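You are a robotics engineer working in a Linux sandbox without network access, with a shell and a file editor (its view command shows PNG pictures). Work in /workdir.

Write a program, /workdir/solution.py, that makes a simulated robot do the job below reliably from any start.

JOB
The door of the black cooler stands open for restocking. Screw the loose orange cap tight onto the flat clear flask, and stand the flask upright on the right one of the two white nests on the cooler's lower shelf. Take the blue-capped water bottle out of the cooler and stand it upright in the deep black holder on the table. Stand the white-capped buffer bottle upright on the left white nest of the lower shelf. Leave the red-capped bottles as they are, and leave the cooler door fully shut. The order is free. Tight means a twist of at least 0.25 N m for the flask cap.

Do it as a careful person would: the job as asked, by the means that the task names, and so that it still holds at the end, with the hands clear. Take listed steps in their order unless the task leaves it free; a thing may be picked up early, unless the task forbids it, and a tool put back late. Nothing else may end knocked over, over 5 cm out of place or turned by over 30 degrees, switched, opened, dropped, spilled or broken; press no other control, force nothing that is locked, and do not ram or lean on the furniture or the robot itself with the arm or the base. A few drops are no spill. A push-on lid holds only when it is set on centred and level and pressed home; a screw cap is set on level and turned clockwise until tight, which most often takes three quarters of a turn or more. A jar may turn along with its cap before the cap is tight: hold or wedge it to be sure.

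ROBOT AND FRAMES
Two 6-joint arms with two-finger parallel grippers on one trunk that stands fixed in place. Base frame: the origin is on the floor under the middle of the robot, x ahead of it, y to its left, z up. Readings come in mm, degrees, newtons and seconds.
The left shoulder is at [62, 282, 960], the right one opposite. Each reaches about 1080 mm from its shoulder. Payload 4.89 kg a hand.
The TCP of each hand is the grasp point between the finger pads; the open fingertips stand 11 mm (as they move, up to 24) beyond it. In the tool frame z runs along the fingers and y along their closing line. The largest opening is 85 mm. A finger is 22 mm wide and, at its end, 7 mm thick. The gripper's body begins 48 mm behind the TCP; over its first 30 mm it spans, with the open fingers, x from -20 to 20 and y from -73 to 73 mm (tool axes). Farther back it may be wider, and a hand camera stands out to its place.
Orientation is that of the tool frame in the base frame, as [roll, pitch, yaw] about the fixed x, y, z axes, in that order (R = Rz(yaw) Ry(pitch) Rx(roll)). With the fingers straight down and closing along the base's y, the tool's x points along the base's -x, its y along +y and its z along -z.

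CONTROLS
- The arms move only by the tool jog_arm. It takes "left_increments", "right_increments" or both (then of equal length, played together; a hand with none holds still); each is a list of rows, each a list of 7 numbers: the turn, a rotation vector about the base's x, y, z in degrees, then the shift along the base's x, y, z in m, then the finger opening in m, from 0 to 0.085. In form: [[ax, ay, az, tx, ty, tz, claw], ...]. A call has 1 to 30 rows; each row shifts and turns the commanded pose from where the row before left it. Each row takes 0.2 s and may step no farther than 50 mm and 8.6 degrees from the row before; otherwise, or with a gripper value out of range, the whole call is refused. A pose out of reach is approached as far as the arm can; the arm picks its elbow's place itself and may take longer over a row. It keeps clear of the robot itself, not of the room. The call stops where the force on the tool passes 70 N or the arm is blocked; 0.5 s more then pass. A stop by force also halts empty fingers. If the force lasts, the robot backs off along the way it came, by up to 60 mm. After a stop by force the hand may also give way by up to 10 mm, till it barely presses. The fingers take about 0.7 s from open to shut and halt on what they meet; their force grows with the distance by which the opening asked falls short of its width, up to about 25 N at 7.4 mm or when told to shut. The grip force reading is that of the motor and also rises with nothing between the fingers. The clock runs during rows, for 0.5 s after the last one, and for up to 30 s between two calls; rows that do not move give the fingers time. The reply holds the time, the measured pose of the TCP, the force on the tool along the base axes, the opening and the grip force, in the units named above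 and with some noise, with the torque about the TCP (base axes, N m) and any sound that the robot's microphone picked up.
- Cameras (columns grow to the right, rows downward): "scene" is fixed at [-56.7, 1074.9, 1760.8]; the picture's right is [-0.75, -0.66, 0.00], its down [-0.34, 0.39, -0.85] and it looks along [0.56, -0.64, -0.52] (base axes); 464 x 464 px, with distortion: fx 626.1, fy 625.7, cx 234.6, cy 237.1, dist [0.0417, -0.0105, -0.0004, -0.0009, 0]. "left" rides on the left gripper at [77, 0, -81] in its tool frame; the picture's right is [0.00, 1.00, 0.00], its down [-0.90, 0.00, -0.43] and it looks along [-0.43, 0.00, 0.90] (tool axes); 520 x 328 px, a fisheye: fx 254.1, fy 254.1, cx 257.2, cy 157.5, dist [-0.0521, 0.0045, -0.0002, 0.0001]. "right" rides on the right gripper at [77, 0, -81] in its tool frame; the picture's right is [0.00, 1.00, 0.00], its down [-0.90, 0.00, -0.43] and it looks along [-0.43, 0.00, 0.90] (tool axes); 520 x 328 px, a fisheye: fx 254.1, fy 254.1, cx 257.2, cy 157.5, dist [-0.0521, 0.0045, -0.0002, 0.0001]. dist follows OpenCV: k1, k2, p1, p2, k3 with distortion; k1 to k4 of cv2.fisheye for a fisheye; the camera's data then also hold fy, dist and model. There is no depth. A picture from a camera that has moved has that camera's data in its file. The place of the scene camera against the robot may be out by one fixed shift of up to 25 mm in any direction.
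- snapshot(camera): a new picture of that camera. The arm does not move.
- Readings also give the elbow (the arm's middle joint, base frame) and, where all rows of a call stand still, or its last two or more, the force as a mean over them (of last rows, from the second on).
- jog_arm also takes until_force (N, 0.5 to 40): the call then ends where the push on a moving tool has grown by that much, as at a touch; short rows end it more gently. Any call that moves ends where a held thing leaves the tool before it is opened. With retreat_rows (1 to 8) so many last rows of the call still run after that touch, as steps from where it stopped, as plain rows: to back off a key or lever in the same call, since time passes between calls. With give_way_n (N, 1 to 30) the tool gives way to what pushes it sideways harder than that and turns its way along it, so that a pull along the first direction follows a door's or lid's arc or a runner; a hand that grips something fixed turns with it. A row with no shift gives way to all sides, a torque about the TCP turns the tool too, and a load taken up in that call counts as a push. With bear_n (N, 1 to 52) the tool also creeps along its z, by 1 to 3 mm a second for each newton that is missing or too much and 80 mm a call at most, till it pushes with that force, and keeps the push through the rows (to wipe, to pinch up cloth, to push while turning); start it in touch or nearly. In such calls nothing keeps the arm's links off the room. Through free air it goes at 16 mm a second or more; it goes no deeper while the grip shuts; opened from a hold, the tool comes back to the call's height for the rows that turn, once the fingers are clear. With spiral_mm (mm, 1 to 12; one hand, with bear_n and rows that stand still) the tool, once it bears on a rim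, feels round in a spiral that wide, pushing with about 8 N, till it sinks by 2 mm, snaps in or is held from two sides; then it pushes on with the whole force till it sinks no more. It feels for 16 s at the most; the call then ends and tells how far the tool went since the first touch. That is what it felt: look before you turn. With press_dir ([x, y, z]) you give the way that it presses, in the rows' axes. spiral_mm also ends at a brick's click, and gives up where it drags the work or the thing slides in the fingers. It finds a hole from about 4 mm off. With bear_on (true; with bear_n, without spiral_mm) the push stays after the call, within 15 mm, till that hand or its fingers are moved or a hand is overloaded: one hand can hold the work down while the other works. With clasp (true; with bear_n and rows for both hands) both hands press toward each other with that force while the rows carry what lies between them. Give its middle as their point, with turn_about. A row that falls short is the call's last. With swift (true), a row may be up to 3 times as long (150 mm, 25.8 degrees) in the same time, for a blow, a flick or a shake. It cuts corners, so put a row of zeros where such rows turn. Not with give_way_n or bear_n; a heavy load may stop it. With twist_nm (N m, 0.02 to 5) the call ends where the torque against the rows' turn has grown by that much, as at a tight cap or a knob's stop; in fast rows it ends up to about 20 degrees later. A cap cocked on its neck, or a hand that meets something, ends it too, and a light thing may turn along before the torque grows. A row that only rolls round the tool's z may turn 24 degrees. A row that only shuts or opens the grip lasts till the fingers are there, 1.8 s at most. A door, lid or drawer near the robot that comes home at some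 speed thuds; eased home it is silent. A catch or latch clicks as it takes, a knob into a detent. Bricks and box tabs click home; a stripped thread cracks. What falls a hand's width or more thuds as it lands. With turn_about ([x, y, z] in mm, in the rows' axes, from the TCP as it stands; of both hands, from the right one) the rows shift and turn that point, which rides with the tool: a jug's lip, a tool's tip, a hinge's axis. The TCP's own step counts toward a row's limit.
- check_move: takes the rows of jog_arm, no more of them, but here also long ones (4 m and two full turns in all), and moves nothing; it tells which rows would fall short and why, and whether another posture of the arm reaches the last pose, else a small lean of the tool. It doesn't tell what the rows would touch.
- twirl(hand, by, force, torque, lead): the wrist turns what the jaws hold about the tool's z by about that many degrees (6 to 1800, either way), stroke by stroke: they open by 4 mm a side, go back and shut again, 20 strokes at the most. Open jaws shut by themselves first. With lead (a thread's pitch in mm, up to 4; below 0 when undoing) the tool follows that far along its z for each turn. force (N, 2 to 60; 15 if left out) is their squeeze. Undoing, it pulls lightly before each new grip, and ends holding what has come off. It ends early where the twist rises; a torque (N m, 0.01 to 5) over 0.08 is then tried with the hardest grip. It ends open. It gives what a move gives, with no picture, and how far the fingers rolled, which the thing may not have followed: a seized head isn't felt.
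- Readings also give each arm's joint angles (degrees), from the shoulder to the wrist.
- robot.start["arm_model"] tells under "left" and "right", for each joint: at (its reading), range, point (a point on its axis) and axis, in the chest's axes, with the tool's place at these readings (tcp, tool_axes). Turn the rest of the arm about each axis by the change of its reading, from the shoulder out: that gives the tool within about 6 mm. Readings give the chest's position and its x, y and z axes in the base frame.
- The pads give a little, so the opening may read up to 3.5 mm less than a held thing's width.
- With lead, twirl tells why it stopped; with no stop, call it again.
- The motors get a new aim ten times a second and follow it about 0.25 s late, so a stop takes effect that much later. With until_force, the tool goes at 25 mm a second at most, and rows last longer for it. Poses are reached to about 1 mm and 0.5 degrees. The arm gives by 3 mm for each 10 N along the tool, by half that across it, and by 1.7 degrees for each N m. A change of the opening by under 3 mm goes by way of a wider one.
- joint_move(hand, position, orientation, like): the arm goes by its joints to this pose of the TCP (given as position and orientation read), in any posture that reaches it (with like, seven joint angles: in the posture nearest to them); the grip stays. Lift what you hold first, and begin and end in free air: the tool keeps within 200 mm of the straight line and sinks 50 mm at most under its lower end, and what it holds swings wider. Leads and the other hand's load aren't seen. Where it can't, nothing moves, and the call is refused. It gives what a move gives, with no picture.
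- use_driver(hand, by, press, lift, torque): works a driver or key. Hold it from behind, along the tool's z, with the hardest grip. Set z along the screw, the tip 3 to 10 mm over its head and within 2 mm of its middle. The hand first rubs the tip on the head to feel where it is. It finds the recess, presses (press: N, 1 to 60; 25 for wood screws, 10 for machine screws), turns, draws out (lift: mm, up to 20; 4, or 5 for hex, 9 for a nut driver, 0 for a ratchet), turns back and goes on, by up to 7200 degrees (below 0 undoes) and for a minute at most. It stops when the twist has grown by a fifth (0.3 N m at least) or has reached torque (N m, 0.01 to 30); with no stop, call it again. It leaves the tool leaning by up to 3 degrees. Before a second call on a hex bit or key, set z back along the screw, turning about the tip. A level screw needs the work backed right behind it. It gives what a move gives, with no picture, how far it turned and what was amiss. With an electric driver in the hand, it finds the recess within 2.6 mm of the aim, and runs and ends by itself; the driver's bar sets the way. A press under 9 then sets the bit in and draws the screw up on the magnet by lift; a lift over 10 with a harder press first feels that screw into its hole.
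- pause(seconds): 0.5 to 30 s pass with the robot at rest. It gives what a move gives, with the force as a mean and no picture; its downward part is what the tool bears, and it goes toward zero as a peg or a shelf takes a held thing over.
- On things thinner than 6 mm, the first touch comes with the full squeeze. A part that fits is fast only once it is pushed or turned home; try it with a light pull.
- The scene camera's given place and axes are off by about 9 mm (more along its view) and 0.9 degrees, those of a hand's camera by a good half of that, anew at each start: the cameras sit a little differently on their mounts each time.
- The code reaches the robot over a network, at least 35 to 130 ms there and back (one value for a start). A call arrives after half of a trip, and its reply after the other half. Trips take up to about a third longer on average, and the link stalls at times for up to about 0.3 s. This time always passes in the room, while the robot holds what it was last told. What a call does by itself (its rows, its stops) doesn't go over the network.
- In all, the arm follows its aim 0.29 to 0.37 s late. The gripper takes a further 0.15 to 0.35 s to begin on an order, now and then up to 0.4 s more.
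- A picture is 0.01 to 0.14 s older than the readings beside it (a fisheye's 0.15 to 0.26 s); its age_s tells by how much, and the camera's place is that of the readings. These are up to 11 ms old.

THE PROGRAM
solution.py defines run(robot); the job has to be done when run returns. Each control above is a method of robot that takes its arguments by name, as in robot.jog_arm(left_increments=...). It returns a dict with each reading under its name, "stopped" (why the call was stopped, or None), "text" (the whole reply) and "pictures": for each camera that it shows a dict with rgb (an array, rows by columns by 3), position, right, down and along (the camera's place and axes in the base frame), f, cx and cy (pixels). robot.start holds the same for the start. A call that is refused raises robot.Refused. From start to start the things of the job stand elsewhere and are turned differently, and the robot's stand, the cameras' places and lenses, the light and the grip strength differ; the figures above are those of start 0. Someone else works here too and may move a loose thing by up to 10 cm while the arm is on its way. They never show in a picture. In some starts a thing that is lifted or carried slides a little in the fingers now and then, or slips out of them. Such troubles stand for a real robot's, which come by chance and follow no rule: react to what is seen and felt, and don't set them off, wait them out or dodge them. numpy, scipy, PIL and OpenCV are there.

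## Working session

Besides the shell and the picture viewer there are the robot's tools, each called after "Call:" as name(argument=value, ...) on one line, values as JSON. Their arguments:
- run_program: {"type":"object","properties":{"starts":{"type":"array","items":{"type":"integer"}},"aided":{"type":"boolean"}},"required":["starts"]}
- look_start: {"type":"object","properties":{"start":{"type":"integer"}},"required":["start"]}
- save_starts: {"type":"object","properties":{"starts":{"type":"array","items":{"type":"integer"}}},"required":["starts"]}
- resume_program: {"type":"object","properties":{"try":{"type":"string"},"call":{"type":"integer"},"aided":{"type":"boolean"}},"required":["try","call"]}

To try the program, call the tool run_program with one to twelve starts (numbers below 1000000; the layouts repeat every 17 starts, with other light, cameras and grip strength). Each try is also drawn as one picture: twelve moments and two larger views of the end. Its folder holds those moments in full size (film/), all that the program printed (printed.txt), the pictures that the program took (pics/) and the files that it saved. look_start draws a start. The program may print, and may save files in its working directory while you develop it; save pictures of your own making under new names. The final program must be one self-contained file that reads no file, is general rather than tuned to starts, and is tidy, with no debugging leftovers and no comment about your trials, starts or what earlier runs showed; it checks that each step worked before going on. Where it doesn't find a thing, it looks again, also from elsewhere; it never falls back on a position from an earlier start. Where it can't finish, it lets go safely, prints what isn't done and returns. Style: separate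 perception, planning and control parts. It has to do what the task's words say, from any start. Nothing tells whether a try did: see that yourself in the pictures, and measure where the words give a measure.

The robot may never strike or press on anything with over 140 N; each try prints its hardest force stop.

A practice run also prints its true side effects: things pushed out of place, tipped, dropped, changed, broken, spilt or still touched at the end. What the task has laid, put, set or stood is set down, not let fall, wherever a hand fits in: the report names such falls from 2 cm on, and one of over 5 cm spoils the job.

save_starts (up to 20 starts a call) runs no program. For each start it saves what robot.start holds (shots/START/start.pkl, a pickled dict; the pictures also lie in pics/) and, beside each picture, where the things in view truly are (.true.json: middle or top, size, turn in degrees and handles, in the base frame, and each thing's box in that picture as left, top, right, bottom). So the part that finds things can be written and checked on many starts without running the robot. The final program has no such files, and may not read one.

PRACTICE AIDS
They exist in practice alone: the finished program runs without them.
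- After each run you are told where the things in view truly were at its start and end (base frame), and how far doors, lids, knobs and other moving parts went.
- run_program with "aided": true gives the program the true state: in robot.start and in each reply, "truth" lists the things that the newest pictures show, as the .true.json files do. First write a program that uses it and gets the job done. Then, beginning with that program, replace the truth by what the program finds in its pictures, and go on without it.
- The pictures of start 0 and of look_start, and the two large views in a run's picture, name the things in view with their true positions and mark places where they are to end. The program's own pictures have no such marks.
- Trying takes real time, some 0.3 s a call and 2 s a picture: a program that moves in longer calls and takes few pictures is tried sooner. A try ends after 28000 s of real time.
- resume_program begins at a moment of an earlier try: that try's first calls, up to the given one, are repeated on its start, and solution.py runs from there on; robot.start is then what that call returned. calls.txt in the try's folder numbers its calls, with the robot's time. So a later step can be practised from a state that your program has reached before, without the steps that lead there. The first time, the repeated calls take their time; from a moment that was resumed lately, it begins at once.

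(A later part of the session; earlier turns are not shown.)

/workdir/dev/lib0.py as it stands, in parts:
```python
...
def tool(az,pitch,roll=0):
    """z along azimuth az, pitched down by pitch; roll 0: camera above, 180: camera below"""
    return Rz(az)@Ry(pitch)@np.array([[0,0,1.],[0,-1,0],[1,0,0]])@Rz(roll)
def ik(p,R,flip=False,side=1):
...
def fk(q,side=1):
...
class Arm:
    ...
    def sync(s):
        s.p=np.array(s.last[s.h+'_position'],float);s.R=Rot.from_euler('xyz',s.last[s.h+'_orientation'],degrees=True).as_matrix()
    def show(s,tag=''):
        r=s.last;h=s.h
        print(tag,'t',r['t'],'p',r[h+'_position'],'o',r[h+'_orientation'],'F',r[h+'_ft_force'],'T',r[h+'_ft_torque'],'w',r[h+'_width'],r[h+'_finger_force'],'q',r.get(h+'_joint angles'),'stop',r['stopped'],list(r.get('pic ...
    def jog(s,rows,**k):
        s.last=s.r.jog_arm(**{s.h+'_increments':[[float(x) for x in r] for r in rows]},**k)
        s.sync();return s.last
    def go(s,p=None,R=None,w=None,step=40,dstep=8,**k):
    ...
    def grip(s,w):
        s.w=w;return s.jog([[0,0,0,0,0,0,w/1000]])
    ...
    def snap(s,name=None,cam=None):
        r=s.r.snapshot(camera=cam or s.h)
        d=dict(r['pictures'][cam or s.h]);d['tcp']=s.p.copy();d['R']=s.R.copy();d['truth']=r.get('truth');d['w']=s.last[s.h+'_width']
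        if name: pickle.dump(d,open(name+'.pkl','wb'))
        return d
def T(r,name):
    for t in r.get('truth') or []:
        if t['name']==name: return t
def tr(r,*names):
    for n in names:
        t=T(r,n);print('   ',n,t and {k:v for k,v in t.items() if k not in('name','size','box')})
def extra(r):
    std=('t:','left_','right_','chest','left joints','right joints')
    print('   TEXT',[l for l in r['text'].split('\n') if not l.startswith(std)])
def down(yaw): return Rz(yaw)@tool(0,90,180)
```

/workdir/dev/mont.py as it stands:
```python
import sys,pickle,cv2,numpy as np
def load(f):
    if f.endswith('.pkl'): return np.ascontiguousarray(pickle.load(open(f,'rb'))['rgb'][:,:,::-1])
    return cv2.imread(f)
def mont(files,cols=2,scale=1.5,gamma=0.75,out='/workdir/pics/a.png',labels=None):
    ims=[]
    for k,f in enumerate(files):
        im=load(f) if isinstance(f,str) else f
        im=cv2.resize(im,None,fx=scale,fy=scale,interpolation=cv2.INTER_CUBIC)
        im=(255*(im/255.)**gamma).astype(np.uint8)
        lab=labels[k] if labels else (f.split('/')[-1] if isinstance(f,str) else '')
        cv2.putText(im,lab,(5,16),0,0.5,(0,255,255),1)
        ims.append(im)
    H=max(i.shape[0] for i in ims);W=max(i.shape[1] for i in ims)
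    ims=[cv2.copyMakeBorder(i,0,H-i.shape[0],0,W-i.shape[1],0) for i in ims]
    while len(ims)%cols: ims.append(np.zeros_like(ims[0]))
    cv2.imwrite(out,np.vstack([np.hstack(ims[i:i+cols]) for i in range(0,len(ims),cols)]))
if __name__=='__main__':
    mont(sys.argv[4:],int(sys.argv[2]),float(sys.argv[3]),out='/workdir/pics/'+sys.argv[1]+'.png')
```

View /workdir/pics/a.png

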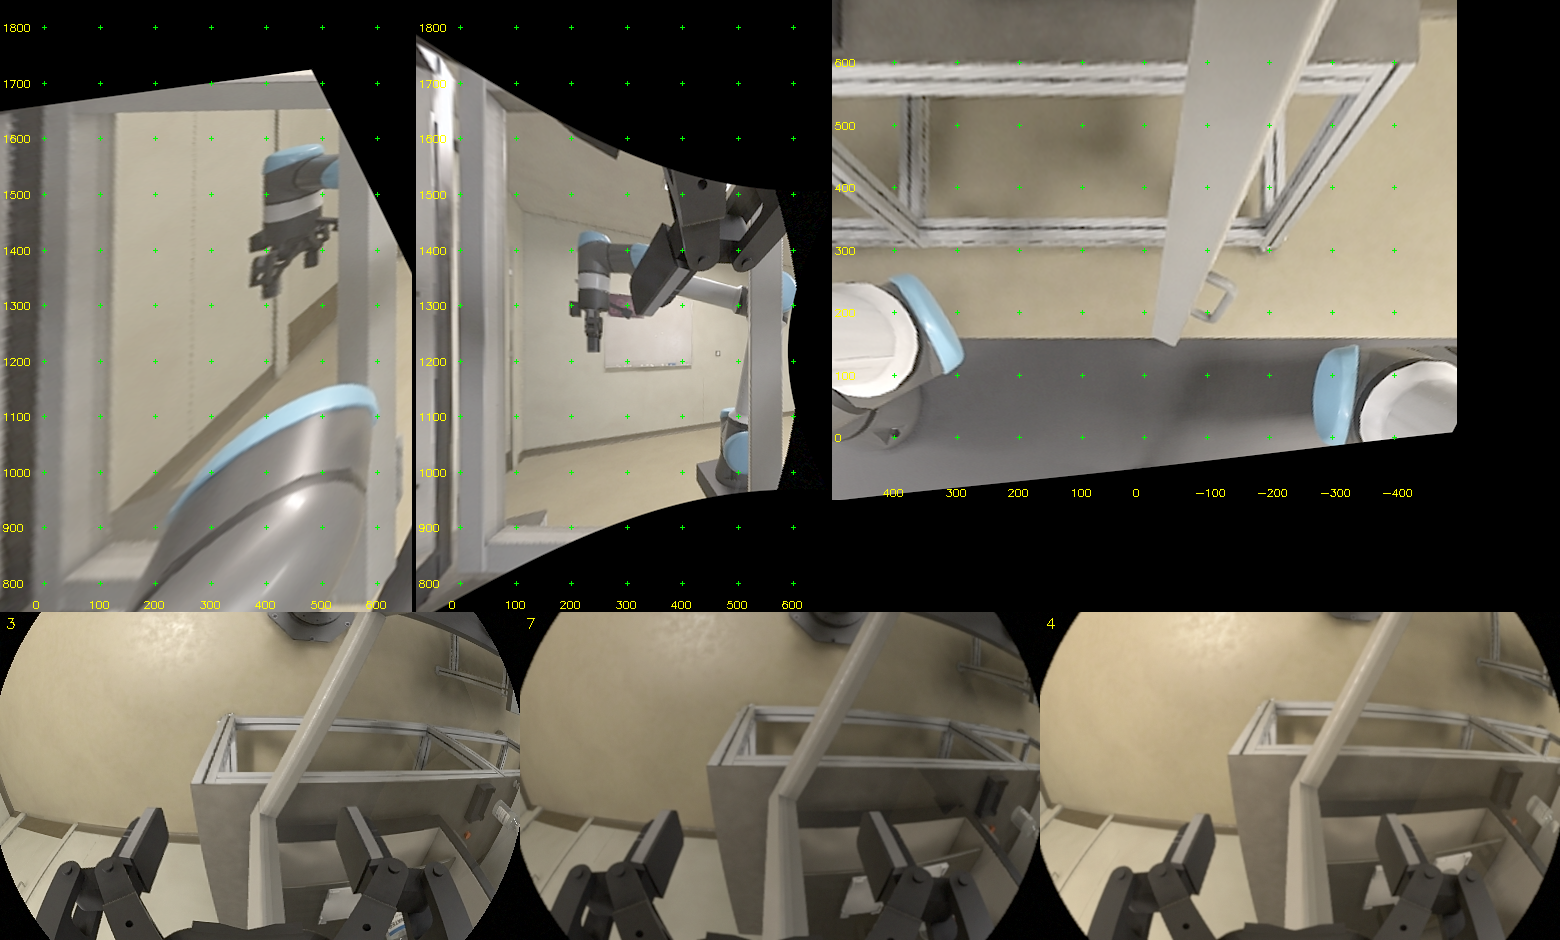

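```bash
cd /workdir/dev; cat > coll.py <<'E'
from lib0 import *
def spheres(q,side=1,flask=False):
    p,R,P=fk(q,side);S,E1,E2,W1,W2,C=P
    B=np.array([60,420*side,960.]);j=(S-B)/138;a=(C-W2)/100;z=R[:,2]
    caps=[('base',B-[0,0,150],B,62),('sh',B,S+j*20,62),('upper',S,E1,56),('elbow',E1+j*20,E2-j*5,60),('fore',E2,W1,44),('w1',W1-j*20,W2,42),('w2',W2-a*20,C,42),('w3',C-z*20,C+z*150,42),
      ('grip',p-z*60-R[:,1]*52,p-z*60+R[:,1]*52,24),('f1',p-z*40-R[:,1]*50,p+z*5-R[:,1]*46,13),('f2',p-z*40+R[:,1]*50,p+z*5+R[:,1]*46,13),('cam',p+R@[45,0,-115],p+R@[80,0,-90],24)]
    pts=[];rs=[];nm=[]
    for n,u,v,r in caps:
        k=int(np.linalg.norm(u-v)/20)+2
        pts.append(np.linspace(u,v,k));rs+=[r]*k;nm+=[n]*k
    return np.vstack(pts),np.array(rs,float),np.array(nm)
def boxd(P,lo,hi):
    d=np.maximum(np.array(lo)-P,P-np.array(hi))
    return np.linalg.norm(np.maximum(d,0),axis=1)+np.minimum(d.max(1),0)
def env(P,off,ang=65):
    Q=P-[off[0],off[1],0]
    u=np.array([-np.sin(np.radians(ang)),np.cos(np.radians(ang)),0]);n=np.array([-u[1],u[0],0])
    H=Q-[666,-341,0];D=np.stack([H@u,H@n,H[:,2]],1)
    return {'door':boxd(D,(0,-32,820),(578,2,1720)),'handle':boxd(D,(520,0,890),(552,45,1030)),
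      'table':boxd(Q,(588,-450,0),(1300,1500,800)),'cl':boxd(Q,(698,188,800),(1250,230,1720)),'cr':boxd(Q,(698,-340,800),(1250,-295,1720)),
      'cb':boxd(Q,(698,-340,800),(1250,230,890)),'s1':boxd(Q,(718,-300,995),(1250,190,1002)),'s2':boxd(Q,(718,-300,1306),(1250,190,1318)),'inc':boxd(Q,(590,770,800),(1300,1500,1800))}
OFFS=[(0,0),(-50,0),(-50,50),(0,50),(50,0),(50,50)]
def clear(q,side,offs=OFFS,ang=65,skip=()):
    P,r,nm=spheres(q,side);best=(1e9,)
    mv=~np.isin(nm,['base','sh']+list(skip))
    for o in offs:
        for k,d in env(P,o,ang).items():
            d=np.where(mv,d-r,1e9);i=d.argmin()
            if d[i]<best[0]: best=(round(d[i]),k,str(nm[i]),o)
    d=np.where(~np.isin(nm,['base','sh','upper']),boxd(P,(-160,-560,640),(162,560,800))-r,1e9);i=d.argmin()
    if d[i]<best[0]: best=(round(d[i]),'beam',str(nm[i]))
    return best
def selfc(q,side):
    P,r,nm=spheres(q,side)
    a=np.isin(nm,['base','sh','upper','fore']);b=np.isin(nm,['w3','grip','f1','f2','cam'])
    D=np.linalg.norm(P[a][:,None]-P[b],axis=2)-r[a][:,None]-r[b]
    a=np.isin(nm,['base','sh','upper']);b=np.isin(nm,['w1','w2'])
    D2=np.linalg.norm(P[a][:,None]-P[b],axis=2)-r[a][:,None]-r[b]
    return round(min(D.min(),D2.min()))
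def mutual(ql,qr):
    P,r,n=spheres(ql,1);Q,s,m=spheres(qr,-1)
    D=np.linalg.norm(P[:,None]-Q,axis=2)-r[:,None]-s
    i,j=np.unravel_index(D.argmin(),D.shape);return round(D.min()),str(n[i]),str(m[j])
LIM=np.array([[-170,170],[-95,112],[0,0],[2,164],[-66,273],[-170,170],[-175,175]])
def margin(q):
    i=[0,1,3,4,5,6];return min((q-LIM[:,0])[i].min(),(LIM[:,1]-q)[i].min(),abs(q[5])-10)
E
python3 - <<'E'
from coll import *
import itertools
for name,xs,ys,zs,azs in (('Q',range(-150,201,50),range(50,301,50),(950,1050,1150,1250),range(30,121,15)),('R',range(250,451,50),range(-50,151,50),(550,620,690),range(30,121,15))):
  out=[]
  for x,y,z in itertools.product(xs,ys,zs):
    ql=ik((x,y,z+115),down(0))
    if ql is None: continue
    ql[6]=0
    if margin(ql)<8: continue
    cl=clear(ql,1);sl=selfc(ql,1)
    if cl[0]<30: continue
    for az,(flip,roll) in itertools.product(azs,((0,180),(1,0),(1,180),(0,0))):
        qr=ik((x,y,z),tool(az,0,roll),flip,-1)
        if qr is None or margin(qr)<8: continue
        cr=clear(qr,-1)
        out.append((min(cl[0],cr[0]),(x,y,z),az,flip,roll,cl,cr,sl,selfc(qr,-1),ql.round(),qr.round()))
  out=[o for o in out if o[7]>10 and o[8]>10]
  out.sort(key=lambda o:-o[0])
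  print(name,len(out))
  for o in out[:6]+out[10:60:10]: print(*o)
E
```

```text
Q 1781
149 (-150, 100, 1050) 60 1 0 (162, 'door', 'w1', (-50, 50)) (149, 'door', 'fore', (-50, 0)) 76 11 [103. -18.   0. 102.  84.  90.   0.] [ 120.   15.    0.  109.   34. -150.   -0.]
149 (-150, 100, 1150) 60 1 0 (162, 'door', 'w1', (-50, 50)) (149, 'door', 'fore', (-50, 0)) 76 11 [103. -15.   0.  85.  70.  90.   0.] [ 120.    9.    0.  101.   19. -150.   -0.]
149 (-150, 100, 1250) 60 0 180 (162, 'door', 'w1', (-50, 50)) (149, 'door', 'fore', (-50, 0)) 76 11 [103.  -8.   0.  63.  55.  90.   0.] [120.  15.   0. 109. 214. 150.   0.]
149 (-150, 100, 1250) 60 1 0 (162, 'door', 'w1', (-50, 50)) (149, 'door', 'fore', (-50, 0)) 76 11 [103.  -8.   0.  63.  55.  90.   0.] [ 120.    6.    0.   89.    5. -150.   -0.]
147 (-150, 100, 1150) 60 0 180 (162, 'door', 'w1', (-50, 50)) (147, 'door', 'elbow', (-50, 0)) 76 11 [103. -15.   0.  85.  70.  90.   0.] [120.  25.   0. 115. 229. 150.   0.]
135 (-150, 150, 1050) 60 1 0 (201, 'door', 'w1', (-50, 50)) (135, 'door', 'fore', (-50, 0)) 76 17 [105. -24.   0. 105.  81.  90.   0.] [ 117.   19.    0.  103.   33. -147.   -0.]
124 (-100, 50, 1050) 60 1 0 (124, 'door', 'w1', (-50, 50)) (136, 'door', 'fore', (-50, 0)) 76 17 [ 94. -15.   0. 100.  85.  90.   0.] [ 117.    6.    0.  121.   36. -147.   -0.]
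123 (-150, 200, 1050) 60 1 0 (240, 'door', 'w1', (-50, 50)) (123, 'door', 'fore', (-50, 0)) 76 22 [108. -30.   0. 108.  79.  90.   0.] [ 114.   24.    0.   97.   30. -144.   -0.]
120 (-100, 100, 1150) 60 0 180 (167, 'door', 'grip', (-50, 50)) (120, 'door', 'fore', (-50, 0)) 76 24 [ 95. -18.   0.  87.  69.  90.   0.] [113.  21.   0. 120. 231. 143.   0.]
111 (-150, 200, 950) 60 1 0 (240, 'door', 'w1', (-50, 50)) (111, 'door', 'elbow', (-50, 0)) 76 22 [108. -31.   0. 124.  93.  90.   0.] [ 114.   32.    0.  101.   44. -144.   -0.]
107 (-150, 150, 950) 75 1 0 (201, 'door', 'w1', (-50, 50)) (107, 'door', 'fore', (-50, 0)) 76 57 [105. -24.   0. 120.  96.  90.   0.] [ 111.   22.    0.  118.   51. -126.   -0.]
R 214
-68 (350, 150, 620) 30 1 0 (93, 'beam', 'cam') (-68, 'door', 'elbow', (0, 50)) 76 60 [ 23.  22.   0. 141. 164.  90.   0.] [  63.   69.    0.  105.   84. -123.   -0.]
-69 (350, 150, 550) 30 1 0 (90, 'beam', 'w2') (-69, 'door', 'elbow', (50, 50)) 76 60 [ 23.  37.   0. 140. 178.  90.   0.] [  63.   79.    0.   98.   87. -123.   -0.]
-70 (350, 100, 620) 30 1 0 (95, 'door', 'grip', (50, 50)) (-70, 'door', 'elbow', (0, 50)) 76 63 [ 30.  25.   0. 135. 160.  90.   0.] [  59.   69.    0.  113.   92. -119.   -0.]
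-71 (350, 100, 550) 30 1 0 (94, 'beam', 'w2') (-71, 'door', 'elbow', (50, 50)) 76 63 [ 30.  38.   0. 135. 173.  90.   0.] [  59.   79.    0.  106.   95. -119.   -0.]
-72 (300, 50, 550) 30 1 0 (52, 'beam', 'cam') (-72, 'beam', 'w2') 76 61 [ 39.  38.   0. 133. 171.  90.   0.] [  63.   80.    0.  114.  104. -123.   -0.]
-72 (300, 100, 550) 30 1 0 (47, 'beam', 'cam') (-72, 'beam', 'w2') 76 57 [ 34.  37.   0. 140. 177.  90.   0.] [  66.   79.    0.  107.   96. -126.   -0.]
-72 (450, 0, 690) 75 1 0 (44, 'door', 'grip', (50, 50)) (-72, 'door', 'elbow', (-50, 0)) 76 62 [ 34.  27.   0. 111. 138.  90.   0.] [  9.  59.   0. 123.  92. -24.   0.]
-74 (350, 50, 620) 60 1 0 (51, 'door', 'grip', (50, 50)) (-74, 'door', 'elbow', (-50, 50)) 76 69 [ 35.  27.   0. 129. 157.  90.   0.] [ 31.  72.   0. 127. 108. -61.   0.]
-75 (300, 150, 550) 75 1 0 (42, 'beam', 'cam') (-75, 'door', 'elbow', (50, 50)) 75 68 [ 27.  37.   0. 146. 183.  90.   0.] [ 42.  80.   0. 110.  99. -57.   0.]
-75 (350, 150, 550) 60 1 0 (90, 'beam', 'w2') (-75, 'door', 'elbow', (50, 50)) 76 73 [ 23.  37.   0. 140. 178.  90.   0.] [ 45.  79.   0. 107.  96. -75.   0.]
-75 (400, 150, 550) 45 1 0 (96, 'table', 'grip', (-50, 50)) (-75, 'door', 'elbow', (50, 50)) 76 76 [ 20.  38.   0. 134. 172.  90.   0.] [ 49.  79.   0. 102.  91. -94.  -0.]
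```

```bash
cd /workdir/dev; python3 - <<'E'
from coll import *
def path(qs,side,ang=65,offs=OFFS):
    for a,b in zip(qs[:-1],qs[1:]):
        Q=np.linspace(a,b,25)
        print('  ',np.round(b),fk(b,side)[0],min(clear(q,side,offs,ang) for q in Q),min(selfc(q,side) for q in Q),round(min(margin(q) for q in Q)))
M=np.array([-90,130,1060.])
for az in (70,80):
    qr=ik(M,tool(az,0,180),0,-1);d=tool(az,0,180)[:,2];qp=ik(M-90*d,tool(az,0,180),0,-1)
    print('az',az)
    path([np.array([0.7,-20.7,0,93.8,73.1,90,0.7]),np.array([-10,-48,0,108,60,90,-10]),np.array([115,-48,0,108,60,90,0]),np.array([116,-25,0,120,170,115,0]),qp,qr],-1)
    ql=ik(M+[0,0,100],down(az-180));print(ql)
    for q6 in range(-170,171,40):
        ql[6]=q6;print(mutual(ql,qr),end=' ')
    print()
print('left')
path([ik(p,down(y)) for p,y in (((860,400,1060),0),((600,400,1160),0),((350,300,1160),-30),((120,170,1160),-70),(M+[0,0,100],-100))],1)
print('flip')
path([ik((480,400,1250),down(0)),np.array([-25,-10,0,100,45,20,0]),np.array([-25,-10,0,100,25,-20,0]),ik((560,330,1150),tool(0,25),1)],1)
print('door')
for o in OFFS[1:3]+OFFS[5:]:
  for ang in (72,65,45,20,0):
    u=np.array([-np.sin(np.radians(ang)),np.cos(np.radians(ang)),0]);n=np.array([-u[1],u[0],0])
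    R=tool(10+ang*0.55,50,180);p=np.array([666+o[0],-341+o[1],848])+300*u+2*n-24*R[:,2]
    q=ik(p,R,0,-1);print(o,ang,q,clear(q,-1,[o],ang,skip=('f1','f2')),selfc(q,-1))
E
```

```text
az 70
   [-10 -48   0 108  60  90 -10] [ 205.  -309.5 1198.4] (-28, 'door', 'grip', (-50, 0)) 76 47
   [115 -48   0 108  60  90   0] [-113.7 -364.6 1198.4] (62, 'door', 'grip', (-50, 0)) 76 47
   [116 -25   0 120 170 115   0] [-165.2  -30.7 1350.8] (127, 'door', 'w1', (-50, 0)) 66 44
   [116.  29.   0. 133. 252. 136.   0.] [-120.8   45.4 1060. ] (105, 'beam', 'w2') 23 21
   [106.  32.   0. 126. 247. 126.   0.] [ -90.  130. 1060.] (81, 'door', 'w1', (-50, 50)) 23 21
[ 93.1 -26.5   0.  107.4  81.   90.  -16.9]
(66, 'f2', 'grip') (54, 'f2', 'w3') (52, 'f2', 'w3') (64, 'f2', 'grip') (69, 'f2', 'f1') (61, 'f1', 'w3') (51, 'f1', 'w3') (58, 'f1', 'w3') (69, 'f1', 'f1') 
az 80
   [-10 -48   0 108  60  90 -10] [ 205.  -309.5 1198.4] (-28, 'door', 'grip', (-50, 0)) 76 47
   [115 -48   0 108  60  90   0] [-113.7 -364.6 1198.4] (62, 'door', 'grip', (-50, 0)) 76 47
   [116 -25   0 120 170 115   0] [-165.2  -30.7 1350.8] (127, 'door', 'w1', (-50, 0)) 66 44
   [107.  26.   0. 141. 257. 117.  -0.] [-105.6   41.4 1060. ] (62, 'handle', 'w1', (-50, 0)) 37 16
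   [100.  30.   0. 131. 251. 110.  -0.] [ -90.  130. 1060.] (38, 'door', 'w1', (-50, 0)) 37 16
[ 93.1 -26.5   0.  107.4  81.   90.   -6.9]
(69, 'f2', 'f2') (57, 'f2', 'w3') (51, 'f2', 'w3') (62, 'f2', 'grip') (69, 'f1', 'f2') (63, 'f1', 'grip') (52, 'f1', 'w3') (55, 'f1', 'w3') (67, 'f1', 'grip') 
left
   [-12.   4.   0.  83.  87.  90. -12.] [ 600.  400. 1160.] (44, 'cl', 'grip', (50, 50)) 76 37
   [ -3. -28.   0. 108.  80.  90. -33.] [ 350.  300. 1160.] (59, 'cl', 'grip', (-50, 50)) 76 56
   [ 45. -37.   0. 112.  75.  90. -25.] [ 120.  170. 1160.] (144, 'door', 'grip', (-50, 50)) 76 52
   [ 93. -26.   0. 107.  81.  90.  -7.] [ -90.  130. 1160.] (122, 'door', 'w3', (-50, 50)) 76 52
flip
   [-25 -10   0 100  45  20   0] [ 512.2  232.1 1249.3] (84, 'cl', 'grip', (-50, 50)) 61 10
   [-25 -10   0 100  25 -20   0] [ 607.4  276.5 1322.9] (7, 'cl', 'f1', (-50, 50)) 60 -10
   [ -9. -12.   0. 107. -20. -82.  -4.] [ 560.  330. 1150.] (12, 'cl', 'f1', (-50, 50)) 61 10
door
(-50, 0) 72 [-40.8 -66.4   0.  167.9 101.1  50.  -90.5] (-26, 'handle', 'upper', (-50, 0)) -23
(-50, 0) 65 [-20.6 -29.9   0.  171.8 160.5  53.9 -60.3] (10, 'door', 'grip', (-50, 0)) -62
(-50, 0) 45 [ 14.9  12.6   0.  156.6 207.4  77.4 -15.5] (20, 'door', 'grip', (-50, 0)) 45
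(-50, 0) 20 [ 27.   23.4   0.  134.1 197.4  93.8   4.6] (29, 'door', 'grip', (-50, 0)) 71
(-50, 0) 0 [ 27.2  31.2   0.  117.3 187.2 101.   13.4] (20, 'door', 'grip', (-50, 0)) 74
(-50, 50) 72 [-17.8 -31.3   0.  171.7 158.3  53.6 -61.5] (6, 'door', 'grip', (-50, 50)) -61
(-50, 50) 65 [ -0.9  -1.1   0.  168.8 197.7  62.1 -39. ] (10, 'door', 'grip', (-50, 50)) -39
(-50, 50) 45 [ 25.   15.8   0.  150.5 205.9  83.8  -7.5] (20, 'door', 'grip', (-50, 50)) 63
(-50, 50) 20 [ 33.   26.2   0.  128.1 193.7  97.7   9.2] (29, 'door', 'grip', (-50, 50)) 73
(-50, 50) 0 [ 32.   33.9   0.  111.5 183.2 104.   17.2] (20, 'door', 'grip', (-50, 50)) 73
(50, 50) 72 [-10.2   3.    0.  158.4 184.3  56.3 -52.8] (6, 'door', 'grip', (50, 50)) 28
(50, 50) 65 [ -0.5   9.6   0.  154.8 194.5  62.3 -38.7] (10, 'door', 'grip', (50, 50)) 53
(50, 50) 45 [ 18.5  20.8   0.  139.1 198.8  79.6 -12.6] (20, 'door', 'grip', (50, 50)) 66
(50, 50) 20 [ 26.9  31.8   0.  116.4 188.1  93.8   4.5] (29, 'door', 'grip', (50, 50)) 74
(50, 50) 0 [ 27.1  40.6   0.   97.9 177.2 100.9  13.3] (20, 'door', 'grip', (50, 50)) 74
```

```bash
cd /workdir/dev; python3 - <<'E'
from coll import *
def path(qs,side,ang=65,offs=OFFS):
    for a,b in zip(qs[:-1],qs[1:]):
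        Q=np.linspace(a,b,25)
        print('  ',np.round(b),fk(b,side)[0],min(clear(q,side,offs,ang) for q in Q),min(selfc(q,side) for q in Q),round(min(margin(q) for q in Q)))
for pit,k,a0,z in ((20,0.3,10,1300),(35,0.3,10,1300),(35,0.45,10,1350)):
 print(pit,k,a0,z)
 for o in [(-50,0),(-50,50),(50,50)]:
  for ang in (74,65,45,20,0):
    u=np.array([-np.sin(np.radians(ang)),np.cos(np.radians(ang)),0]);n=np.array([-u[1],u[0],0])
    R=tool(a0+ang*k,pit,180);p=np.array([666+o[0],-341+o[1],z])+548*u+2*n-24*R[:,2]
    q=ik(p,R,0,-1)
    if q is None: print(o,ang,None);continue
    if ang in(74,65,0):print(o,ang,q.round(),clear(q,-1,[o],min(ang,65),skip=('f1','f2')),selfc(q,-1))
print('flip')
path([ik((400,400,1250),down(0)),np.array([-30,-35,0,115,40,25,0]),np.array([-30,-35,0,115,15,-25,0]),ik((480,330,1200),tool(0,25),1)],1)
E
```

```text
20 0.3 10 1300
(-50, 0) 74 [112. -47.   0. 123. 101. 158.  62.] (109, 'door', 'grip', (-50, 0)) 20
(-50, 0) 65 [ 97. -37.   0. 124. 133. 150.  40.] (38, 'door', 'grip', (-50, 0)) 32
(-50, 0) 0 [ 50.  30.   0.  64. 158. 128.  16.] (45, 'door', 'grip', (-50, 0)) 56
(-50, 50) 74 [107. -41.   0. 124. 119. 155.  51.] (109, 'door', 'grip', (-50, 50)) 24
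(-50, 50) 65 [ 96. -29.   0. 121. 140. 149.  38.] (38, 'door', 'grip', (-50, 50)) 33
(-50, 50) 0 [ 53.  37.   0.  53. 153. 130.  18.] (45, 'door', 'grip', (-50, 50)) 54
(50, 50) 74 [ 66. -50.   0. 130. 146. 122.  13.] (109, 'door', 'grip', (50, 50)) 61
(50, 50) 65 [ 71. -33.   0. 125. 156. 128.  17.] (38, 'door', 'grip', (50, 50)) 55
(50, 50) 0 [ 47.  47.   0.  35. 148. 124.  14.] (45, 'door', 'grip', (50, 50)) 59
35 0.3 10 1300
(-50, 0) 74 [100. -47.   0. 114.  95. 139.  55.] (99, 'door', 'grip', (-50, 0)) 44
(-50, 0) 65 [ 89. -38.   0. 113. 111. 135.  44.] (28, 'door', 'grip', (-50, 0)) 48
(-50, 0) 0 [ 49.  30.   0.  53. 131. 121.  25.] (35, 'door', 'grip', (-50, 0)) 62
(-50, 50) 74 [ 97. -41.   0. 113. 103. 138.  51.] (99, 'door', 'grip', (-50, 50)) 45
(-50, 50) 65 [ 89. -31.   0. 111. 116. 135.  45.] (28, 'door', 'grip', (-50, 50)) 48
(-50, 50) 0 [ 51.  38.   0.  40. 125. 123.  27.] (35, 'door', 'grip', (-50, 50)) 60
(50, 50) 74 [ 58. -49.   0. 119. 122. 111.  15.] (99, 'door', 'grip', (50, 50)) 70
(50, 50) 65 [ 65. -34.   0. 114. 130. 119.  22.] (28, 'door', 'grip', (50, 50)) 64
(50, 50) 0 [ 46.  54.   0.  10. 114. 118.  22.] (35, 'door', 'grip', (50, 50)) 64
35 0.45 10 1350
(-50, 0) 74 [ 87. -51.   0. 110. 104. 124.  29.] (111, 'door', 'grip', (-50, 0)) 59
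(-50, 0) 65 [ 82. -41.   0. 109. 114. 123.  28.] (32, 'door', 'grip', (-50, 0)) 60
(-50, 0) 0 [ 49.  32.   0.  43. 122. 121.  25.] (35, 'door', 'grip', (-50, 0)) 62
(-50, 50) 74 [ 88. -45.   0. 109. 110. 125.  30.] (111, 'door', 'grip', (-50, 50)) 58
(-50, 50) 65 [ 84. -34.   0. 106. 118. 125.  29.] (32, 'door', 'grip', (-50, 50)) 58
(-50, 50) 0 [ 51.  41.   0.  26. 114. 123.  27.] (35, 'door', 'grip', (-50, 50)) 60
(50, 50) 74 None
(50, 50) 65 [ 55. -37.   0. 109. 126. 103.   9.] (32, 'door', 'grip', (50, 50)) 73
(50, 50) 0 None
flip
   [-30 -35   0 115  40  25   0] [ 369.3  190.6 1233.6] (192, 'door', 'elbow', (-50, 50)) 62 15
   [-30 -35   0 115  15 -25   0] [ 476.7  252.6 1328.8] (131, 'cl', 'f1', (-50, 50)) 60 -10
   [-13. -24.   0. 107. -32. -78.  -6.] [ 480.  330. 1200.] (117, 'cl', 'f1', (-50, 50)) 58 15
```

```bash
cd /workdir/dev; cat >> lib0.py <<'E'
def follow(s,poses,step=40,dstep=8,**k):
    rows=[];p,R=s.p,s.R
    for p2,R2 in poses:
        p2=np.array(p2,float)
        rv=Rot.from_matrix(R2@R.T).as_rotvec(degrees=True);d=p2-p
        n=int(max(1,np.ceil(np.linalg.norm(d)/step),np.ceil(np.linalg.norm(rv)/dstep)))
        rows+=[[*(rv/n),*(d/n/1000),s.w/1000]]*n;p,R=p2,R2
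    for i in range(0,len(rows),30):
        s.jog(rows[i:i+30],**k)
        if s.last['stopped']: print('STOP',s.last['stopped']);break
Arm.follow=follow
def viaq(s,qs,**k):
    q=np.array(s.last[s.h+'_joint angles']);sd=1 if s.h=='left' else -1;P=[]
    for q2 in qs:
        q2=np.array(q2,float);n=int(np.abs(q2-q).max()/6)+1
        P+=[fk(x,sd)[:2] for x in np.linspace(q,q2,n+1)[1:]];q=q2
    s.follow(P,step=49,dstep=8.5,**k)
Arm.viaq=viaq
def fine(s,p,R,tol=0.25,n=4):
    for i in range(n):
        s.last=s.r.pause(seconds=.5);s.sync()
        e=np.array(p)-s.p;a=Rot.from_matrix(R@s.R.T).as_rotvec(degrees=True)
        print('   fine',np.round(e,2).tolist(),np.round(a,2).tolist())
        if np.linalg.norm(e[:2])<tol: break
        s.go(p,R)
Arm.fine=fine
def look(s,name=None):
    s.last=s.r.pause(seconds=.5);s.sync();return s.snap(name)
Arm.look=look
E
cat > ex5.py <<'E'
def run(robot):
    L=Arm(robot,'left');Rr=Arm(robot,'right')
    L.go((700,430,1080),down(0));L.go((780,480,1050),down(0));r=L.look()
    c=np.array(T(r,'flask cap')['centre']);F=T(r,'culture flask');f=np.array(F['centre'])
    L.go((c[0],c[1],1020),down(0),w=50);L.go((c[0],c[1],850));L.go((c[0],c[1],827),step=10)
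    L.grip(0);L.go((c[0],c[1],1010))
    L.go((f[0],f[1],990),down(30));L.fine((f[0],f[1],988),down(30));d=L.look('above');tr(d,'flask cap')
    L.go((f[0],f[1],960),step=2,until_force=3);L.show();tr(L.last,'flask cap','culture flask')
    for i in range(4):
        L.jog([[0,0,-12,0,0,0,0]]*4,bear_n=8,twist_nm=0.2);L.show(i);extra(L.last);tr(L.last,'flask cap','culture flask')
    L.go(L.p+[0,0,30]);d=L.look('lift');tr(d,'flask cap','culture flask')
    fy=T(d,'culture flask')['yaw'];ty=np.degrees(np.arctan2(-L.R[1,0],-L.R[0,0]))
    M=np.array([-90,130,1060.]);H=tool(70,0,180)
    Rr.go((300,-450,1230));Rr.viaq([[-10,-48,0,108,60,90,-10],[115,-48,0,108,60,90,0],[116,-25,0,120,170,115,0]]);Rr.show();Rr.look('r0')
    Rr.w=75;Rr.viaq([ik(M-90*H[:,2],H,0,-1)]);Rr.show()
    y=(70-fy+ty+100)%180-100
    print('yaw',ty,fy,y)
    top=L.p[2]-T(d,'culture flask')['foot_top_z'][0]
    z=M[2]-65+top
    L.follow([((f[0],f[1],1060),L.R),((600,400,1160),down(ty/2)),((350,300,z),down(y/2)),((120,170,z),down(y)),((M[0],M[1],z),down(y))]);L.show();d=L.look('meet');tr(d,'flask cap','culture flask');Rr.look('r1')
    Rr.go(M-4*H[:,2],H,step=20);Rr.show();Rr.grip(0);Rr.show();L.last=Rr.last;L.sync();L.show();Rr.look('r2')
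    for i in range(40):
        L.jog([[0,0,-3,0,0,0,0]]*4,twist_nm=0.4);L.show(i);tr(L.last,'flask cap','culture flask');print('    R',L.last['right_ft_torque'],L.last['right_ft_force'],L.last['right_width'])
        if L.last['stopped'] or L.last['left_ft_torque'][2]>0.4: break
    extra(L.last)
    r=robot.pause(seconds=1);print(r['left_ft_torque'],r['right_ft_torque'])
E
cat lib0.py ex5.py > ../solution.py
```

```text
(no output)
```

Call:
run_program(starts=[0], aided=true)

```text
start 0: the program ran to its end; ended at 131 s after 82 calls; force stops 0; side effects: flask/cap is still touched; picture: runs/007_start0/film.png
truly, at the start (base frame, mm): culture flask middle [867.0, 376.0, 878.0], turned 23.0 degrees; lower right cooler nest top [800.0, -135.0, 1015.0], turned -90.0 degrees; sterile water bottle middle [800.0, 0.0, 1103.0], turned -90.0 degrees; deep plate holder seat top [690.0, 372.0, 806.0], turned -90.0 degrees; buffer bottle middle [697.0, 603.0, 888.0], turned 81.0 degrees; lower left cooler nest top [800.0, 0.0, 1015.0], turned -90.0 degrees; cooler door middle [408.0, -206.0, 1289.0], turned to 65.0 degrees (shut 0.0, open 120.0)
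truly, at the end (base frame, mm): culture flask middle [-128.0, 134.0, 1074.0], turned -106.0 degrees; lower right cooler nest top [800.0, -135.0, 1015.0], turned -90.0 degrees; sterile water bottle middle [800.0, 0.0, 1103.0], turned -90.0 degrees; deep plate holder seat top [690.0, 372.0, 806.0], turned -90.0 degrees; buffer bottle middle [697.0, 603.0, 888.0], turned 81.0 degrees; lower left cooler nest top [800.0, 0.0, 1015.0], turned -90.0 degrees; cooler door middle [408.0, -206.0, 1289.0], turned to 65.0 degrees (shut 0.0, open 120.0); flask cap middle [-137.0, 138.0, 1147.0], turned -1.0 degrees
truly, parts that move: cooler door turns from 0 (shut) to 120 (open) degrees: 65 at the start, 65 to 65 on the way, 65 at the end
': [-121.0, 134.0, 1147.0], 'yaw': 3.0, 'tilt': 5, 'foot_top_z': [1137.0, 1157.0]}
    culture flask {'centre': [-115.0, 132.0, 1074.0], 'yaw': -101.0, 'tilt': 5, 'foot_top_z': [994.0, 1153.0]}
    R [0.01, 0.0, -0.02] [-0.8, 0.1, 0.4] 0.0
35 t 123.6 p [-127.1, 135.6, 1163.9] o [-174.2, -0.8, -100.2] F [-0.1, -0.2, -0.3] T [-0.02, 0.01, -0.01] w 27.6 24.7 q [104.6, -23.2, 0.0, 105.3, 82.5, 95.8, -175.6] stop None []
    flask cap {'centre': [-125.0, 135.0, 1147.0], 'yaw': 2.0, 'tilt': 6, 'foot_top_z': [1136.0, 1157.0]}
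    culture flask {'centre': [-118.0, 133.0, 1073.0], 'yaw': -103.0, 'tilt': 6, 'foot_top_z': [993.0, 1153.0]}
    R [-0.04, -0.03, -0.01] [1.0, -0.4, -0.5] 0.0
36 t 125.2 p [-129.8, 135.9, 1164.5] o [-173.9, -0.4, -100.8] F [-0.1, 0.1, -0.3] T [-0.01, -0.01, -0.01] w 27.6 24.4 q [105.3, -22.7, 0.0, 104.9, 82.2, 96.1, -175.5] stop None []
    flask cap {'centre': [-128.0, 136.0, 1147.0], 'yaw': 1.0, 'tilt': 6, 'foot_top_z': [1137.0, 1158.0]}
    culture flask {'centre': [-120.0, 134.0, 1074.0], 'yaw': -103.0, 'tilt': 6, 'foot_top_z': [994.0, 1154.0]}
    R [-0.01, -0.01, 0.02] [0.1, 0.2, -0.5] 0.0
37 t 126.7 p [-132.8, 136.8, 1164.3] o [-173.3, -0.3, -101.7] F [0.4, -0.4, -0.4] T [0.02, 0.0, 0.03] w 27.6 24.1 q [106.3, -22.4, 0.0, 104.8, 82.2, 96.7, -175.4] stop None []
    flask cap {'centre': [-131.0, 137.0, 1147.0], 'yaw': 0.0, 'tilt': 7, 'foot_top_z': [1137.0, 1158.0]}
    culture flask {'centre': [-123.0, 135.0, 1074.0], 'yaw': -104.0, 'tilt': 7, 'foot_top_z': [994.0, 1153.0]}
    R [-0.01, -0.01, 0.03] [-0.4, -0.2, 0.6] 0.0
38 t 128.3 p [-136.0, 137.5, 1164.9] o [-172.9, -0.6, -102.7] F [0.3, 0.3, -0.6] T [0.03, 0.0, 0.0] w 27.6 25.3 q [107.1, -22.3, 0.0, 104.7, 82.5, 97.1, -175.6] stop None []
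    flask cap {'centre': [-134.0, 137.0, 1148.0], 'yaw': -1.0, 'tilt': 7, 'foot_top_z': [1137.0, 1158.0]}
    culture flask {'centre': [-125.0, 134.0, 1074.0], 'yaw': -105.0, 'tilt': 7, 'foot_top_z': [994.0, 1154.0]}
    R [0.03, 0.03, 0.0] [1.3, -1.1, -0.2] 0.0
39 t 129.9 p [-139.2, 138.2, 1164.3] o [-172.5, -0.9, -103.2] F [-0.1, -0.7, -0.7] T [0.0, 0.02, -0.03] w 27.6 24.7 q [108.0, -22.2, 0.0, 104.8, 82.9, 97.5, -175.2] stop None []
    flask cap {'centre': [-137.0, 138.0, 1147.0], 'yaw': -1.0, 'tilt': 8, 'foot_top_z': [1137.0, 1158.0]}
    culture flask {'centre': [-128.0, 134.0, 1074.0], 'yaw': -106.0, 'tilt': 7, 'foot_top_z': [994.0, 1154.0]}
    R [0.01, 0.0, 0.01] [0.6, -0.1, -0.4] 0.0
   TEXT []
[0.01, 0.01, -0.02] [0.05, 0.03, -0.01]
```

```bash
cd /workdir/dev; grep -v 'TEXT \[\]' ../runs/007_start0/printed.txt | sed 's/ q \[.*\] stop/ stop/' | cut -c1-150 | head -70; R=../runs/007_start0; python3 mont.py a 3 1 $R/{lift,meet,r0,r1,r2}.pkl $R/film/11*
```

```text
   fine [-1.1, -1.0, -2.7] [0.12, 0.19, 0.0]
   fine [-0.1, 1.2, 0.4] [-0.26, -0.15, 0.0]
   fine [-0.1, 0.1, 0.0] [0.12, 0.19, 0.0]
    flask cap {'centre': [867.0, 376.0, 971.0], 'yaw': -48.0, 'tilt': 0, 'foot_top_z': [962.0, 980.0]}
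 t 27.1 p [867.0, 375.9, 971.3] o [-179.8, 0.1, -150.0] F [-0.6, 0.3, 0.0] T [0.02, 0.01, 0.01] w 27.6 24.9 stop stopped in row 11 (left hand): the fo
    flask cap {'centre': [867.0, 376.0, 954.0], 'yaw': -48.0, 'tilt': 0, 'foot_top_z': [945.0, 963.0]}
    culture flask {'centre': [868.0, 376.0, 878.0], 'yaw': 23.0, 'tilt': 0, 'foot_top_z': [800.0, 956.0]}
0 t 28.7 p [867.0, 376.0, 970.6] o [-179.9, 0.1, 162.2] F [-0.6, 0.4, 7.2] T [0.0, 0.11, 0.04] w 27.6 24.9 stop None []
    flask cap {'centre': [867.0, 376.0, 953.0], 'yaw': -96.0, 'tilt': 0, 'foot_top_z': [945.0, 962.0]}
    culture flask {'centre': [867.0, 376.0, 878.0], 'yaw': 16.0, 'tilt': 0, 'foot_top_z': [800.0, 956.0]}
1 t 30.3 p [867.2, 376.0, 970.1] o [179.9, 0.1, 114.3] F [0.3, 0.5, 6.1] T [-0.02, 0.09, 0.06] w 27.6 24.2 stop None []
    flask cap {'centre': [867.0, 376.0, 953.0], 'yaw': -144.0, 'tilt': 0, 'foot_top_z': [944.0, 961.0]}
    culture flask {'centre': [867.0, 376.0, 878.0], 'yaw': 16.0, 'tilt': 0, 'foot_top_z': [800.0, 956.0]}
2 t 31.8 p [867.3, 376.1, 969.7] o [179.9, 0.0, 66.1] F [-0.3, 0.1, 6.7] T [-0.01, 0.12, 0.02] w 27.6 24.6 stop None []
    flask cap {'centre': [867.0, 376.0, 952.0], 'yaw': 168.0, 'tilt': 0, 'foot_top_z': [944.0, 961.0]}
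    culture flask {'centre': [867.0, 376.0, 878.0], 'yaw': 16.0, 'tilt': 0, 'foot_top_z': [800.0, 956.0]}
3 t 33.6 p [867.1, 376.0, 969.2] o [179.8, -0.2, 18.1] F [-0.2, 0.1, 8.2] T [-0.04, 0.07, 0.04] w 27.6 25.1 stop None []
    flask cap {'centre': [867.0, 376.0, 952.0], 'yaw': 120.0, 'tilt': 0, 'foot_top_z': [943.0, 961.0]}
    culture flask {'centre': [867.0, 376.0, 878.0], 'yaw': 16.0, 'tilt': 0, 'foot_top_z': [800.0, 956.0]}
    flask cap {'centre': [866.0, 376.0, 978.0], 'yaw': 120.0, 'tilt': 0, 'foot_top_z': [969.0, 986.0]}
    culture flask {'centre': [866.0, 376.0, 904.0], 'yaw': 16.0, 'tilt': 0, 'foot_top_z': [826.0, 982.0]}
 t 48.2 p [-163.8, -30.8, 1351.2] o [-155.1, 74.6, -64.2] F [-0.7, 0.2, 0.7] T [0.02, 0.02, -0.02] w 85.0 0.1 stop None []
 t 51.1 p [-166.3, -20.8, 1343.2] o [-153.6, 75.2, -63.3] F [-0.1, 0.1, -0.4] T [-0.01, -0.01, 0.01] w 75.2 0.0 stop None []
yaw -161.9 16.0 72.1
 t 60.8 p [-90.5, 129.3, 1164.3] o [-179.7, 0.0, -108.2] F [-0.7, -0.5, -0.4] T [0.03, -0.02, 0.01] w 27.6 24.7 stop None []
    flask cap {'centre': [-90.0, 129.0, 1147.0], 'yaw': -6.0, 'tilt': 0, 'foot_top_z': [1138.0, 1155.0]}
    culture flask {'centre': [-90.0, 129.0, 1073.0], 'yaw': -111.0, 'tilt': 0, 'foot_top_z': [995.0, 1151.0]}
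 t 64.1 p [-164.3, -16.6, 1335.2] o [-154.1, 75.7, -64.3] F [0.2, -0.6, 0.1] T [0.01, -0.02, -0.02] w 75.2 0.0 stop None []
 t 66.1 p [-164.3, -16.8, 1335.3] o [-154.1, 75.7, -64.3] F [0.4, -0.7, 0.1] T [-0.02, -0.03, 0.0] w 0.0 20.3 stop None []
 t 66.1 p [-90.5, 128.9, 1164.1] o [-179.7, 0.0, -108.2] F [-0.7, -1.0, -1.0] T [-0.01, 0.0, 0.0] w 27.6 24.5 stop None []
0 t 68.8 p [-90.5, 128.9, 1164.6] o [-179.7, 0.0, -119.7] F [0.4, 0.1, -1.0] T [0.01, 0.02, 0.0] w 27.6 25.2 stop None []
    flask cap {'centre': [-90.0, 129.0, 1147.0], 'yaw': -18.0, 'tilt': 0, 'foot_top_z': [1139.0, 1156.0]}
    culture flask {'centre': [-90.0, 129.0, 1073.0], 'yaw': -122.0, 'tilt': 0, 'foot_top_z': [995.0, 1151.0]}
    R [0.03, 0.01, 0.02] [-1.0, -0.1, -0.3] 0.0
1 t 70.4 p [-90.5, 128.9, 1164.1] o [-179.7, 0.0, -131.8] F [-0.7, 1.0, -1.0] T [0.01, 0.03, 0.01] w 27.6 24.4 stop None []
    flask cap {'centre': [-90.0, 129.0, 1147.0], 'yaw': -30.0, 'tilt': 0, 'foot_top_z': [1138.0, 1155.0]}
    culture flask {'centre': [-90.0, 129.0, 1073.0], 'yaw': -134.0, 'tilt': 0, 'foot_top_z': [995.0, 1151.0]}
    R [0.03, 0.0, 0.02] [-0.4, 0.2, -0.7] 0.0
2 t 71.9 p [-91.3, 129.6, 1164.2] o [-179.7, 0.0, -143.9] F [-1.0, 0.8, -0.3] T [0.01, -0.01, -0.03] w 27.6 24.7 stop None []
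    flask cap {'centre': [-91.0, 130.0, 1147.0], 'yaw': -42.0, 'tilt': 0, 'foot_top_z': [1139.0, 1156.0]}
    culture flask {'centre': [-91.0, 129.0, 1073.0], 'yaw': -146.0, 'tilt': 0, 'foot_top_z': [995.0, 1151.0]}
    R [0.0, -0.02, 0.0] [-0.3, 0.6, 0.8] 0.0
3 t 73.5 p [-91.1, 129.7, 1163.7] o [-179.7, 0.0, -156.0] F [-0.2, -0.6, -0.7] T [-0.01, -0.01, -0.03] w 27.6 24.4 stop None []
    flask cap {'centre': [-91.0, 130.0, 1147.0], 'yaw': -54.0, 'tilt': 0, 'foot_top_z': [1138.0, 1155.0]}
    culture flask {'centre': [-91.0, 129.0, 1073.0], 'yaw': -158.0, 'tilt': 0, 'foot_top_z': [994.0, 1151.0]}
    R [0.02, 0.02, 0.0] [-0.1, -1.0, -0.2] 0.0
4 t 75.1 p [-91.1, 129.7, 1164.2] o [-179.7, 0.0, -167.9] F [-0.3, 0.2, -0.4] T [0.0, -0.02, 0.01] w 27.6 24.6 stop None []
    flask cap {'centre': [-91.0, 130.0, 1147.0], 'yaw': -66.0, 'tilt': 0, 'foot_top_z': [1138.0, 1156.0]}
    culture flask {'centre': [-91.0, 129.0, 1073.0], 'yaw': -170.0, 'tilt': 0, 'foot_top_z': [995.0, 1151.0]}
    R [0.01, 0.0, 0.01] [-0.6, 0.2, -0.6] 0.0
5 t 76.7 p [-91.3, 129.5, 1164.3] o [-179.7, 0.0, -179.8] F [0.7, 0.3, -1.0] T [0.03, 0.0, -0.01] w 27.6 25.8 stop None []
    flask cap {'centre': [-91.0, 129.0, 1147.0], 'yaw': -78.0, 'tilt': 0, 'foot_top_z': [1138.0, 1156.0]}
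    culture flask {'centre': [-91.0, 129.0, 1073.0], 'yaw': 178.0, 'tilt': 0, 'foot_top_z': [995.0, 1151.0]}
    R [0.01, 0.01, 0.01] [-0.3, 0.5, -0.2] 0.0
6 t 78.2 p [-91.3, 129.4, 1164.6] o [-179.7, 0.0, 168.0] F [1.1, 0.6, -0.7] T [0.02, 0.02, 0.01] w 27.6 24.6 stop None []
    flask cap {'centre': [-91.0, 129.0, 1147.0], 'yaw': -90.0, 'tilt': 0, 'foot_top_z': [1139.0, 1156.0]}
    culture flask {'centre': [-91.0, 129.0, 1073.0], 'yaw': 166.0, 'tilt': 0, 'foot_top_z': [995.0, 1152.0]}
    R [0.02, -0.01, 0.01] [0.7, 0.5, -0.8] 0.0
7 t 79.8 p [-91.3, 129.4, 1164.0] o [-179.7, 0.0, 156.0] F [-0.8, 0.1, -0.4] T [0.0, 0.03, -0.02] w 27.6 24.6 stop None []
    flask cap {'centre': [-91.0, 129.0, 1147.0], 'yaw': -102.0, 'tilt': 0, 'foot_top_z': [1138.0, 1155.0]}
    culture flask {'centre': [-91.0, 129.0, 1073.0], 'yaw': 154.0, 'tilt': 0, 'foot_top_z': [995.0, 1151.0]}
    R [0.02, 0.0, -0.03] [0.3, -0.2, -1.1] 0.0
8 t 81.5 p [-91.3, 129.4, 1164.4] o [-179.7, 0.0, 144.0] F [0.4, -0.5, -0.6] T [0.03, -0.02, 0.0] w 27.6 25.0 stop None []
    flask cap {'centre': [-91.0, 129.0, 1147.0], 'yaw': -114.0, 'tilt': 0, 'foot_top_z': [1139.0, 1156.0]}
    culture flask {'centre': [-91.0, 129.0, 1073.0], 'yaw': 142.0, 'tilt': 0, 'foot_top_z': [995.0, 1151.0]}
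    R [0.03, 0.01, 0.01] [-0.3, -0.6, 0.1] 0.0
9 t 83.0 p [-91.3, 129.4, 1163.8] o [-179.6, 0.0, 131.9] F [-0.4, -0.5, -0.7] T [-0.03, 0.01, 0.02] w 27.6 25.0 stop None []
    flask cap {'centre': [-91.0, 129.0, 1147.0], 'yaw': -126.0, 'tilt': 0, 'foot_top_z': [1138.0, 1155.0]}
    culture flask {'centre': [-91.0, 129.0, 1073.0], 'yaw': 129.0, 'tilt': 0, 'foot_top_z': [995.0, 1151.0]}
    R [0.0, 0.0, 0.01] [0.0, -0.6, -0.5] 0.0
```

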